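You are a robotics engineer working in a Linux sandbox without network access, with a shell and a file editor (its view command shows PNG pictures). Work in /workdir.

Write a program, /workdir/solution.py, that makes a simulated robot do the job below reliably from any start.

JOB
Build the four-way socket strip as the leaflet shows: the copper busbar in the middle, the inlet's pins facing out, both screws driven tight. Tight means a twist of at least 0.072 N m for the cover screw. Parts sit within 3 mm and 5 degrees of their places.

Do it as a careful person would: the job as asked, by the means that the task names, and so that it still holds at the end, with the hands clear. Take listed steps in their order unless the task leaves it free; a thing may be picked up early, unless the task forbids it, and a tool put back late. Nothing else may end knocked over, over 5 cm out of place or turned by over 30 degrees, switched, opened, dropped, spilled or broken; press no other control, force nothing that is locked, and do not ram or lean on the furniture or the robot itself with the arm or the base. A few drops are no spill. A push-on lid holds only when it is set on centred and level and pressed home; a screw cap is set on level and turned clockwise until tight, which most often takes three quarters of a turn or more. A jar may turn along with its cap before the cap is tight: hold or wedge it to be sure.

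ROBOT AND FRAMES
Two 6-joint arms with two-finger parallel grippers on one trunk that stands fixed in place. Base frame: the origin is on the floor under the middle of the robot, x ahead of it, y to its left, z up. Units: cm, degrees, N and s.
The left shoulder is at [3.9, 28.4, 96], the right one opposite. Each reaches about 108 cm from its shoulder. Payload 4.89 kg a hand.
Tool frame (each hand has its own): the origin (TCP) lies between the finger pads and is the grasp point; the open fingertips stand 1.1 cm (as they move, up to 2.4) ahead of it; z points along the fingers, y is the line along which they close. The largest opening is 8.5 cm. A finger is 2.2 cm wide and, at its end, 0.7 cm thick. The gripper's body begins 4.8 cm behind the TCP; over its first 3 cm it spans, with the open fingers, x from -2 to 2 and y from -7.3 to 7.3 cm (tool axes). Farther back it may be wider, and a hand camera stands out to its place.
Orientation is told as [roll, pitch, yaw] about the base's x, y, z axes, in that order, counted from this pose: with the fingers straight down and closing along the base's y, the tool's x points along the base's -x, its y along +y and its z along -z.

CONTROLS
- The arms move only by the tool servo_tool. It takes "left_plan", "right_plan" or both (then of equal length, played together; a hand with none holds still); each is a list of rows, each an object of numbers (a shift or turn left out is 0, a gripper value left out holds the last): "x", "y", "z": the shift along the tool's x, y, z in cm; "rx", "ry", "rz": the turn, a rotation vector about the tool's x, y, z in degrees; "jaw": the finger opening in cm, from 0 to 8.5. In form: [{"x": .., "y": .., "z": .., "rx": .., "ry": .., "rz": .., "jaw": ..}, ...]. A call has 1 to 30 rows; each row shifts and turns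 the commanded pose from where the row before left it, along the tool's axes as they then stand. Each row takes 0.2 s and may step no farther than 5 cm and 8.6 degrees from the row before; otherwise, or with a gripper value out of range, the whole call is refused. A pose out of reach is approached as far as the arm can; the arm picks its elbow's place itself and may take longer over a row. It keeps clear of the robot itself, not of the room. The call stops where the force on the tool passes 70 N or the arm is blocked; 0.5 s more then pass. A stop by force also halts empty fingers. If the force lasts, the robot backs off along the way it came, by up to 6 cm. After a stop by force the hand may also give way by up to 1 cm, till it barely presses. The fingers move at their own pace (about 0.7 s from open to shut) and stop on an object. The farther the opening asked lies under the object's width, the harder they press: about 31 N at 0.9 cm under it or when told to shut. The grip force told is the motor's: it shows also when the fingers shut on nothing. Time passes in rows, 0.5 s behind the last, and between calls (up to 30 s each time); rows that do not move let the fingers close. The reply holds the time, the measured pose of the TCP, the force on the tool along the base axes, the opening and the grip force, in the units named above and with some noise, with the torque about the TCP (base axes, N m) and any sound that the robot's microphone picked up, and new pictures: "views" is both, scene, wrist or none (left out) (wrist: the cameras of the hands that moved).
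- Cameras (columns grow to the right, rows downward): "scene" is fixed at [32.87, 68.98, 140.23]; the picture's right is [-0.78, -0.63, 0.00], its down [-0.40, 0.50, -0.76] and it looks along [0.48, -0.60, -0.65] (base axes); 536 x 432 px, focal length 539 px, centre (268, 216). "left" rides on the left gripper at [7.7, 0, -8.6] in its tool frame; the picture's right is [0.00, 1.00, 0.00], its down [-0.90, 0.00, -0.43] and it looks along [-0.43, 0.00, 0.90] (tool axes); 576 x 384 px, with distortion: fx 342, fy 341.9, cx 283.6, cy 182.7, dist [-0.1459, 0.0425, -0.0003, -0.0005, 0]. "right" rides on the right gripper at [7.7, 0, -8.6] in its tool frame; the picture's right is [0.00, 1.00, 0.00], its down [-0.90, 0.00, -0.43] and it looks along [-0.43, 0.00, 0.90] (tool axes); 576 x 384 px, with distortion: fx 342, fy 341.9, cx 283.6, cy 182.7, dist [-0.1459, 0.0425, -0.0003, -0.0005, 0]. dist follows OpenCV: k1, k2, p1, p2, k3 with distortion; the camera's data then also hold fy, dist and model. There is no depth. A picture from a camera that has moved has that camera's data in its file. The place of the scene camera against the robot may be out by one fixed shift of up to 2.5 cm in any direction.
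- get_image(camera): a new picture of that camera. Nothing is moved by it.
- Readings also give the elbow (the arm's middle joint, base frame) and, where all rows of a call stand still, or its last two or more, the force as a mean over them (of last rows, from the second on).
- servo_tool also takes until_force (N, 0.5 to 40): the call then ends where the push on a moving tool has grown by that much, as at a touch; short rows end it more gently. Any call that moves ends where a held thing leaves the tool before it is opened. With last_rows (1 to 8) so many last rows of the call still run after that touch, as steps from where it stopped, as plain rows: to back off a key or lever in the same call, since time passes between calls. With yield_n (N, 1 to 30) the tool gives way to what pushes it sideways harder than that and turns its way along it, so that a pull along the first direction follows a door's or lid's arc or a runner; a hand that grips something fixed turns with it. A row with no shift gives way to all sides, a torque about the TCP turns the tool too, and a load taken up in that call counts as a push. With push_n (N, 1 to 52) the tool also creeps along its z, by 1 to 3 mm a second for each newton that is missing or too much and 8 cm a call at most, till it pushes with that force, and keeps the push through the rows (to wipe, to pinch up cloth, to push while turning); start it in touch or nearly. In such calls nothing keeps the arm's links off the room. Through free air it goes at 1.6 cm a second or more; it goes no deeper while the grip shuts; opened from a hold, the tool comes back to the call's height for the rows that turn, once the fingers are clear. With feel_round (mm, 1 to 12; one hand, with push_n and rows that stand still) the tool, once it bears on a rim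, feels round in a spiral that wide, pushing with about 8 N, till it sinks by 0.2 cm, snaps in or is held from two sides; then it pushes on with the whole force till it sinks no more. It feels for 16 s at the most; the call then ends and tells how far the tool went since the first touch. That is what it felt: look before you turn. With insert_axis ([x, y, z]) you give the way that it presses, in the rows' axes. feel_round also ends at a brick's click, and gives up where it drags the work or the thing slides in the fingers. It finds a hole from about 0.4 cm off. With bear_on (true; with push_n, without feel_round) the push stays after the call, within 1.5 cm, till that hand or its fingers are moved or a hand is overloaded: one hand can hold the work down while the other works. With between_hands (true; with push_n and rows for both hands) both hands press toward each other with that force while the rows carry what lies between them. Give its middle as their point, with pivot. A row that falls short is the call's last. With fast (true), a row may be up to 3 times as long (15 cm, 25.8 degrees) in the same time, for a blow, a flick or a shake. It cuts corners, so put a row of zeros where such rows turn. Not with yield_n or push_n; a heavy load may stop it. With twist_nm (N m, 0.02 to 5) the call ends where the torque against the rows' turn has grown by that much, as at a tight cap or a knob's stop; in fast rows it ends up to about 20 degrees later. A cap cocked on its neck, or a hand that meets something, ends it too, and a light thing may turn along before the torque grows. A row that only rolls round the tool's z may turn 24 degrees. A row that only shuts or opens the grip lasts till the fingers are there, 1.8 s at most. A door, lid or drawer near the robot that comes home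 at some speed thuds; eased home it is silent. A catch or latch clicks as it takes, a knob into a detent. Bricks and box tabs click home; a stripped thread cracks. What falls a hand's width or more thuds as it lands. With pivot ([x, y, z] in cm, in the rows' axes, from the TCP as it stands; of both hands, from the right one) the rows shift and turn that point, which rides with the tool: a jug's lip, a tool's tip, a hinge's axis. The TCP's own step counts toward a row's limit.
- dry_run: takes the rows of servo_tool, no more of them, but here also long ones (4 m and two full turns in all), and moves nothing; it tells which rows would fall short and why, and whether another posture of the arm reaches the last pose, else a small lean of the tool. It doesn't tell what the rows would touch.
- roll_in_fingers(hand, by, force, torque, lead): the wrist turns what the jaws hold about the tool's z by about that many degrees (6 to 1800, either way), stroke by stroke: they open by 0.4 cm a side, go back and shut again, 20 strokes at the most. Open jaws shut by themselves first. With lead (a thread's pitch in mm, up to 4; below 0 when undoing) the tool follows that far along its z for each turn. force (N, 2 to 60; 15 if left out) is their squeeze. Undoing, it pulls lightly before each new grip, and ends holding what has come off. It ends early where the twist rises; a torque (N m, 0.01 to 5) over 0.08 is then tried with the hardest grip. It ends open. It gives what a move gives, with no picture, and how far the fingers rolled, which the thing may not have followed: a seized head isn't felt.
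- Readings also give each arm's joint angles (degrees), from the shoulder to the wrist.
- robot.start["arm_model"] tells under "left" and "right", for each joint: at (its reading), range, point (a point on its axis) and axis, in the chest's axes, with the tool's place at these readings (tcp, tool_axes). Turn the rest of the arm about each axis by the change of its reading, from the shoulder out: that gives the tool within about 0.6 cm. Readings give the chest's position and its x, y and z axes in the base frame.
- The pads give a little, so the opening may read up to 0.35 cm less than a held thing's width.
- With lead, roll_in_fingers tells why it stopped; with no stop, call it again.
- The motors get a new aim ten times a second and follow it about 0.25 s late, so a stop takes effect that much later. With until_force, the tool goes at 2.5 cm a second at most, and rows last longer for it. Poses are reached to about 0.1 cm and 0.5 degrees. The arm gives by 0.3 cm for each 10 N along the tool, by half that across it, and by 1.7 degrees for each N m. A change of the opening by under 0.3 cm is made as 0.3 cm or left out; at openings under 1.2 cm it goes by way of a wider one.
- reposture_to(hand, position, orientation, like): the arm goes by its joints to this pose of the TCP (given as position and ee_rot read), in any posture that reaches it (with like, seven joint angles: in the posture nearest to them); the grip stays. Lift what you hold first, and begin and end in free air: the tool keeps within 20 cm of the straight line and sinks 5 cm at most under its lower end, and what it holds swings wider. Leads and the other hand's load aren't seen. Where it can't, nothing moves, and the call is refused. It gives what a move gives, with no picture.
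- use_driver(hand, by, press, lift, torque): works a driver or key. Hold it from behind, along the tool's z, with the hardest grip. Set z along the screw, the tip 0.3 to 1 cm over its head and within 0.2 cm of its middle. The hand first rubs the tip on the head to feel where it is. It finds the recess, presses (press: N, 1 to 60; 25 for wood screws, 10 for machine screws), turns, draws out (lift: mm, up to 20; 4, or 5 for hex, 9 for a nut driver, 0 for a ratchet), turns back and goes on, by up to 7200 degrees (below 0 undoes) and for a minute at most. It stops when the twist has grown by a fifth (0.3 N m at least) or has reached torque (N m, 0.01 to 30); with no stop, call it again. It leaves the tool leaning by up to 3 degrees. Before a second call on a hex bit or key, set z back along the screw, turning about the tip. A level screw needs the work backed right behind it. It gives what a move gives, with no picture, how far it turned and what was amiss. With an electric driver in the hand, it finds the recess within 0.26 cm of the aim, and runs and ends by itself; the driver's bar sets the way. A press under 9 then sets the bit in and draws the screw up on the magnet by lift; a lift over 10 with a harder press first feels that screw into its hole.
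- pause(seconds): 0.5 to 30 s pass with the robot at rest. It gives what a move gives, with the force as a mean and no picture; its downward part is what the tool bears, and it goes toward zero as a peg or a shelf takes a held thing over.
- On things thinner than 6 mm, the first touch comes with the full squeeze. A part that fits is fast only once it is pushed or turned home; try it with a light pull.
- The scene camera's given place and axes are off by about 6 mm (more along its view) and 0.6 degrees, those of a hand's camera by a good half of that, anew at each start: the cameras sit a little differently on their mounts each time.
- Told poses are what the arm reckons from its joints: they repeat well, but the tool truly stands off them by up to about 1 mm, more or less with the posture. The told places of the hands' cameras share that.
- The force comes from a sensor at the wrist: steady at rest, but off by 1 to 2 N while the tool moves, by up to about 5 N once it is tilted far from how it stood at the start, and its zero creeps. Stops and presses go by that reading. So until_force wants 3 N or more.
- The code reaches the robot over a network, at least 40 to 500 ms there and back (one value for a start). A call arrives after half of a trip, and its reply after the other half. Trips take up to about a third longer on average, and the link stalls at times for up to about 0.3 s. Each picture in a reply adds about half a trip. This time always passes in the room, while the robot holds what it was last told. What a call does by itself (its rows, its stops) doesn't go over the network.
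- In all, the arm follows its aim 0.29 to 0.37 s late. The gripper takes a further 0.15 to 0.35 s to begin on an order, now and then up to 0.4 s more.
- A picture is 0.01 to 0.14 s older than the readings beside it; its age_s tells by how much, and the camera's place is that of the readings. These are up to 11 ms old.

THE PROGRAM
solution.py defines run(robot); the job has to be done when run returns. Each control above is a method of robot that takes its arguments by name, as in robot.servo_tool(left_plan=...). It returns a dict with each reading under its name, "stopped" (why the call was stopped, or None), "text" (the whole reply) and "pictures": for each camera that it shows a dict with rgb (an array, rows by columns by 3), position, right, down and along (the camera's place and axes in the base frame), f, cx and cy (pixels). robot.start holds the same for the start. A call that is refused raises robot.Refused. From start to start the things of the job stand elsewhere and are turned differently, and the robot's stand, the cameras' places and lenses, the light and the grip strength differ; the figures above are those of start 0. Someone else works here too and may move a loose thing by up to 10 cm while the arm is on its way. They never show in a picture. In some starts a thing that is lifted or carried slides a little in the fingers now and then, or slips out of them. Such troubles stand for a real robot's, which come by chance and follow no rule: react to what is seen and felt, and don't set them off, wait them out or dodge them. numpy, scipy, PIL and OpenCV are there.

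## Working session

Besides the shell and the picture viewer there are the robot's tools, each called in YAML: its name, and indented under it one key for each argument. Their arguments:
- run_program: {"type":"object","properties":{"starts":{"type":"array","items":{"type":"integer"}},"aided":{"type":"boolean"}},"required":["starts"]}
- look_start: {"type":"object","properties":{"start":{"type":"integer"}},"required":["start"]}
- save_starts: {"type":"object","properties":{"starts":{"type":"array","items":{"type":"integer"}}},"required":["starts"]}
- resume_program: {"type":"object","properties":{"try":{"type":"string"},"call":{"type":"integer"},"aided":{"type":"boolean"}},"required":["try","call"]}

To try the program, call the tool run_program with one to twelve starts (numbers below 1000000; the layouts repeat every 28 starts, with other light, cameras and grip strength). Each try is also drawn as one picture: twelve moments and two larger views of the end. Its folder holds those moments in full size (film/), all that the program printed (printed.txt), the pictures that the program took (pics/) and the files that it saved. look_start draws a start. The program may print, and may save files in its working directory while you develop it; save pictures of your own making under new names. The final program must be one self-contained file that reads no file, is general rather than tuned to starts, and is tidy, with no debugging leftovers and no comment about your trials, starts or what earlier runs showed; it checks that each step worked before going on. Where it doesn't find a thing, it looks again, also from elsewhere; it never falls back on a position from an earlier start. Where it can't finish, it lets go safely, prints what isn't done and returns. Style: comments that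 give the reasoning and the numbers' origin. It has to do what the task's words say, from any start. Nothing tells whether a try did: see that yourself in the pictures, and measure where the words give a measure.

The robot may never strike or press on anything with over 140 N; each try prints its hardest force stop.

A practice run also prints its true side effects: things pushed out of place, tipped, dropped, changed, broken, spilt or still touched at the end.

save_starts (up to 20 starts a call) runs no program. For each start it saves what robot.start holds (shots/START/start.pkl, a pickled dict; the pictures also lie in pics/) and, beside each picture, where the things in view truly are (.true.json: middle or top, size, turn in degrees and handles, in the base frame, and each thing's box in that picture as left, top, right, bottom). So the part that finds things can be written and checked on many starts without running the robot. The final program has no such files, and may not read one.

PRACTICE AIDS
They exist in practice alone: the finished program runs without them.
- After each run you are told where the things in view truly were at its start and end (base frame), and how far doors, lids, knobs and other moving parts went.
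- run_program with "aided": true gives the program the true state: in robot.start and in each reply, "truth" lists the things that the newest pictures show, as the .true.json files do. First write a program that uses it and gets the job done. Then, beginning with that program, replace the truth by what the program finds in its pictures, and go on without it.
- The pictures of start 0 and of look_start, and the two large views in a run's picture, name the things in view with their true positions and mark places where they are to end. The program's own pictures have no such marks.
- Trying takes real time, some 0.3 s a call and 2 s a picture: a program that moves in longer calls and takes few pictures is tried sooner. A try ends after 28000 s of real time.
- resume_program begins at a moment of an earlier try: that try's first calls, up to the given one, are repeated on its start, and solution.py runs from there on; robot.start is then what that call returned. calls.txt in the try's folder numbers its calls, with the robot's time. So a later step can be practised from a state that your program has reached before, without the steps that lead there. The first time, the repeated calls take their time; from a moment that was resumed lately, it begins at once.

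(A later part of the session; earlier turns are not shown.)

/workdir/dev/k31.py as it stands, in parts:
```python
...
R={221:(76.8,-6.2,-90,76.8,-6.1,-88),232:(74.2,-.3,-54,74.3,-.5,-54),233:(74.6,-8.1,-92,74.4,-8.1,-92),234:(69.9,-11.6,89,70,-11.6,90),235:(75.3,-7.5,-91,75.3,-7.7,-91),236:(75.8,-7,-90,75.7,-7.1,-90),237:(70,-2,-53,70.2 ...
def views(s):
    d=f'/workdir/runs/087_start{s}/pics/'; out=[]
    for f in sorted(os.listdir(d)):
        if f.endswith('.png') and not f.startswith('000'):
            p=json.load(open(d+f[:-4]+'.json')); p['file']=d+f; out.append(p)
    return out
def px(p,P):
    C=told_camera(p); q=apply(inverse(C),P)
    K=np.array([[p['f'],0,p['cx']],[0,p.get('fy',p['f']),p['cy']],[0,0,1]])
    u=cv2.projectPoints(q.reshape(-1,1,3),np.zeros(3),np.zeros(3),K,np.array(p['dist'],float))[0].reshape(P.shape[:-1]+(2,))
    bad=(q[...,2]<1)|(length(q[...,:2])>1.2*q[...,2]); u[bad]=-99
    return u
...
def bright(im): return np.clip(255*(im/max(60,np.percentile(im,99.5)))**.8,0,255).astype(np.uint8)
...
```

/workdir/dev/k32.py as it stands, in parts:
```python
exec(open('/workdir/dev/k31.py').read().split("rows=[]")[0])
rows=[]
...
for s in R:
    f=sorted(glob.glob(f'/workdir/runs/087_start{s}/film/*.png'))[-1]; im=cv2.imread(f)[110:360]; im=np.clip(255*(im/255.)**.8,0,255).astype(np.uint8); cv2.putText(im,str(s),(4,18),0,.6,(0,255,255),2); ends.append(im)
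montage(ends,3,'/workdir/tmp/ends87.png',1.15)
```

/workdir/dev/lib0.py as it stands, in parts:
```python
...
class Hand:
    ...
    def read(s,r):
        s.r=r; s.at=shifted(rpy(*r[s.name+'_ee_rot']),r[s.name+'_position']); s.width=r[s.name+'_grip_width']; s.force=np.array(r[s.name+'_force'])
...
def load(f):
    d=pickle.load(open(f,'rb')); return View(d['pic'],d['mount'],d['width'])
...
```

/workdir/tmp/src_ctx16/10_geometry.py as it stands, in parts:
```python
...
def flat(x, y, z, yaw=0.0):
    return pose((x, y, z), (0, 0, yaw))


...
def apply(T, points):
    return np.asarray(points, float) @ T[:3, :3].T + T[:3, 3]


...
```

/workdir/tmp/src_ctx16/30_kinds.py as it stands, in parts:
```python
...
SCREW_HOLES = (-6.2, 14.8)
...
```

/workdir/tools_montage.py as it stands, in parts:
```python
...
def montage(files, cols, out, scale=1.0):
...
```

View /workdir/tmp/ribs87.png

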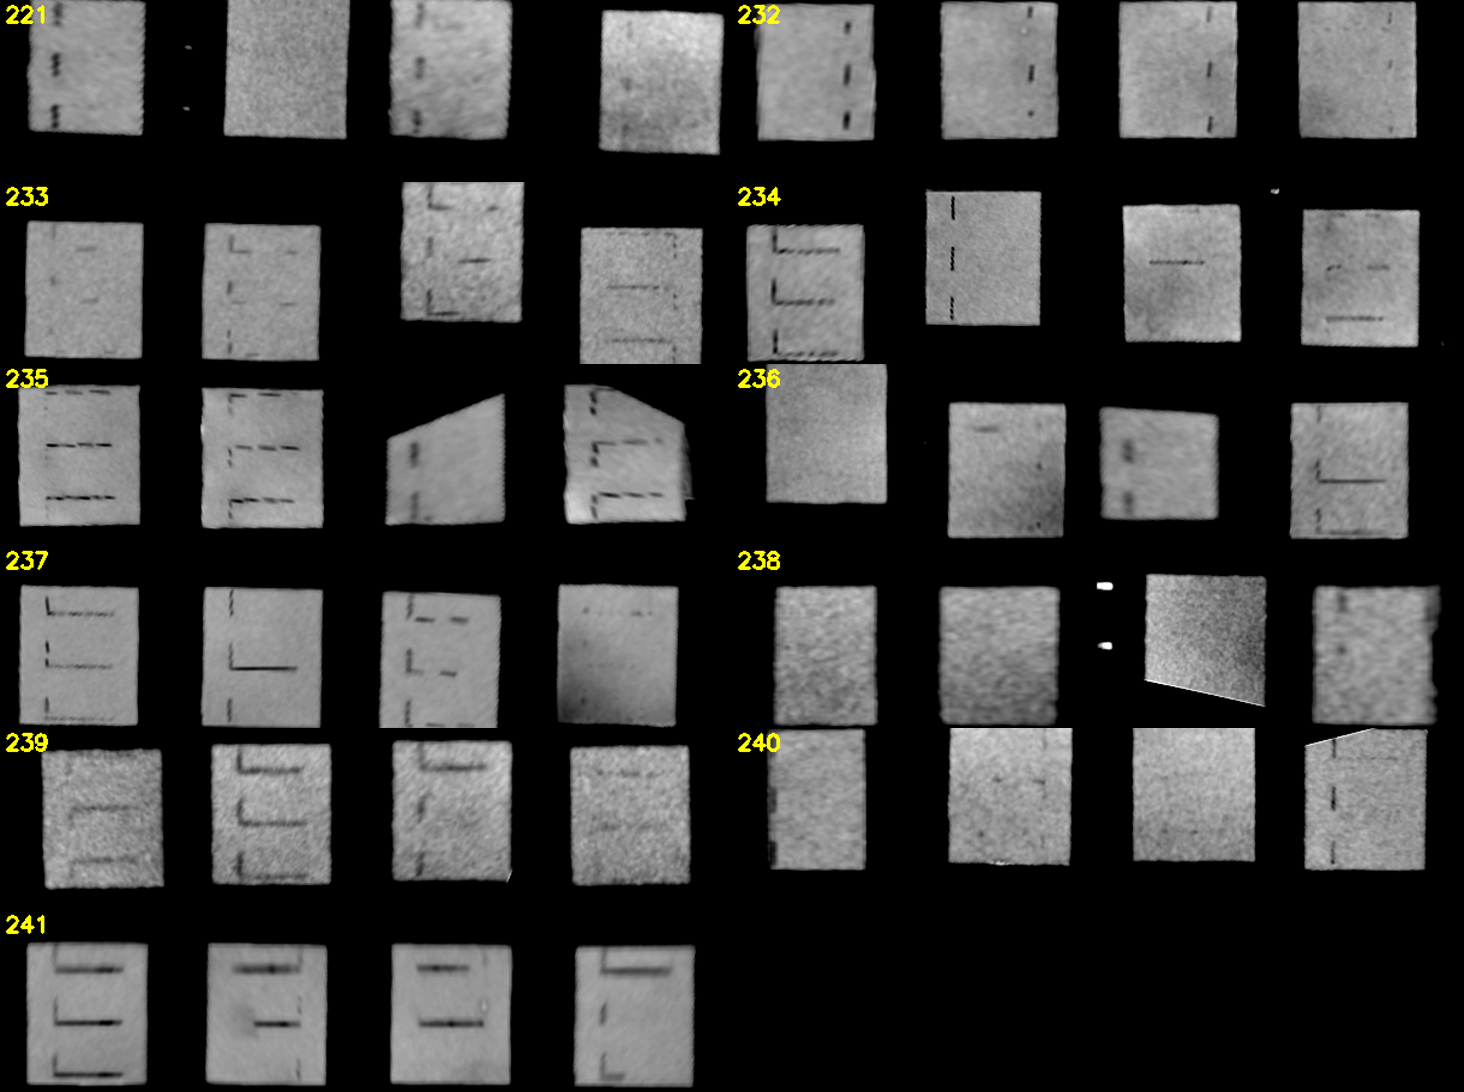

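View /workdir/tmp/ends87.png

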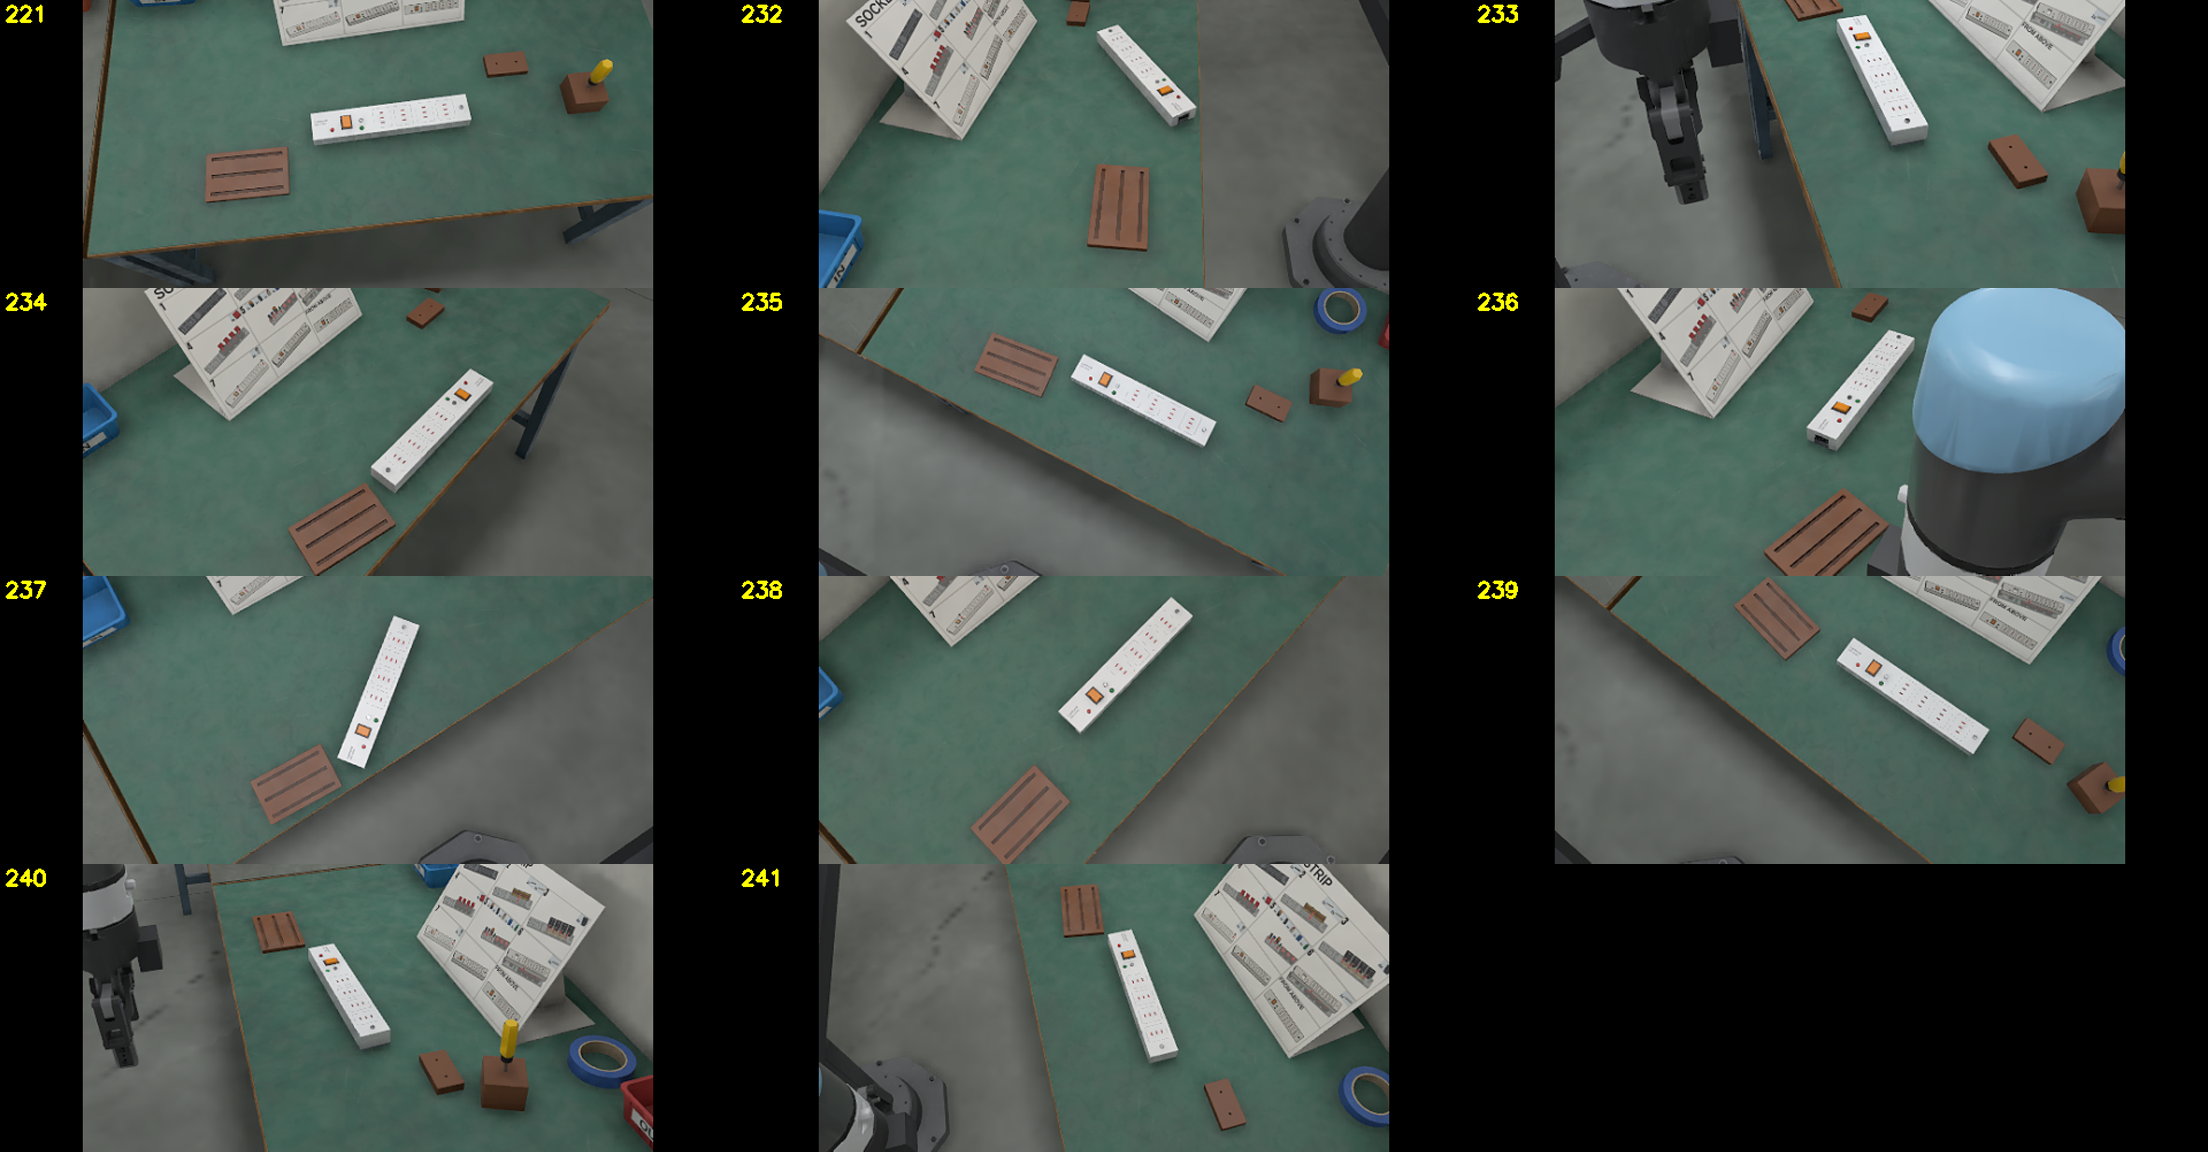

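```bash
cd /workdir && export OMP_NUM_THREADS=1 OPENBLAS_NUM_THREADS=1 && cat > dev/k33.py <<'E'
exec(open('/workdir/dev/k31.py').read().split("rows=[]")[0])
rows=[]
for s,r in R.items():
    vs=views(s); a=cv2.resize(bright(cv2.imread(vs[-1]['file'])),(300,200))
    B1=flat(r[3],r[4],74,r[5]); f=sorted(glob.glob(f'/workdir/runs/087_start{s}/film/*.png'))[-1]
    p=json.load(open(f'/workdir/shots/{s%28}/pics/000_scene.json')); p.setdefault('dist',[0]*5); im=cv2.imread(f)
    t=[cv2.resize(cv2.getRectSubPix(im,(40,40),tuple(map(float,px(p,apply(B1,np.array([[x,0,3.8]])))[0]))),(200,200),interpolation=cv2.INTER_CUBIC) for x in SCREW_HOLES]
    row=np.hstack([a,*t]); cv2.putText(row,str(s),(4,18),0,.6,(0,255,255),2); rows.append(row)
montage(rows,2,'/workdir/tmp/last87.png')
E
python3 dev/k33.py
```

```text
(no output)
```

View /workdir/tmp/last87.png

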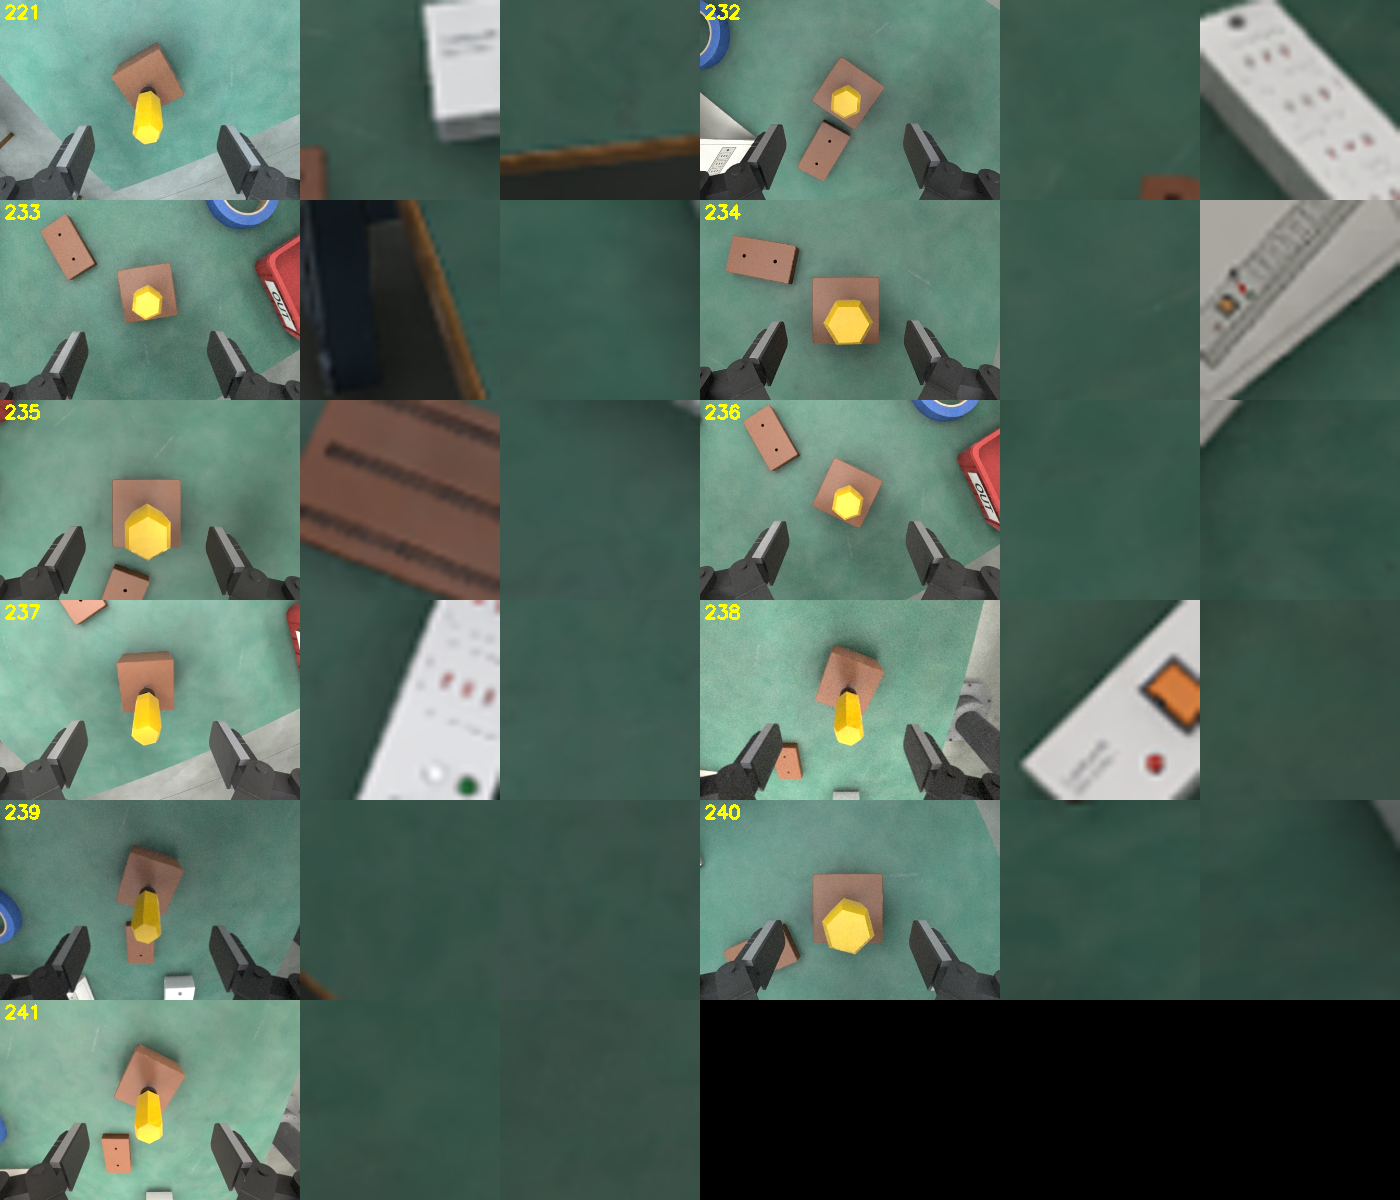

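```bash
cd /workdir && cmp solution.py tmp/final_v4.py && echo identical && python3 -m py_compile solution.py && echo compiles && wc -l solution.py && grep -nE "open\(|pickle|imwrite|np\.load|np\.save|truth|\.save\(" solution.py | head -20; grep -nE "^(import|from) " solution.py; ls -d */ | tail -15
```

```text
identical
compiles
2167 solution.py
9:import contextlib
10:import functools
11:import itertools
12:import math
13:from typing import NamedTuple
15:import cv2
16:import numpy as np
17:from scipy import ndimage
18:from scipy.spatial import ConvexHull, KDTree
19:from scipy.spatial.transform import Rotation
__pycache__/
dev/
pics/
runs/
shots/
src/
start0/
tmp/
```

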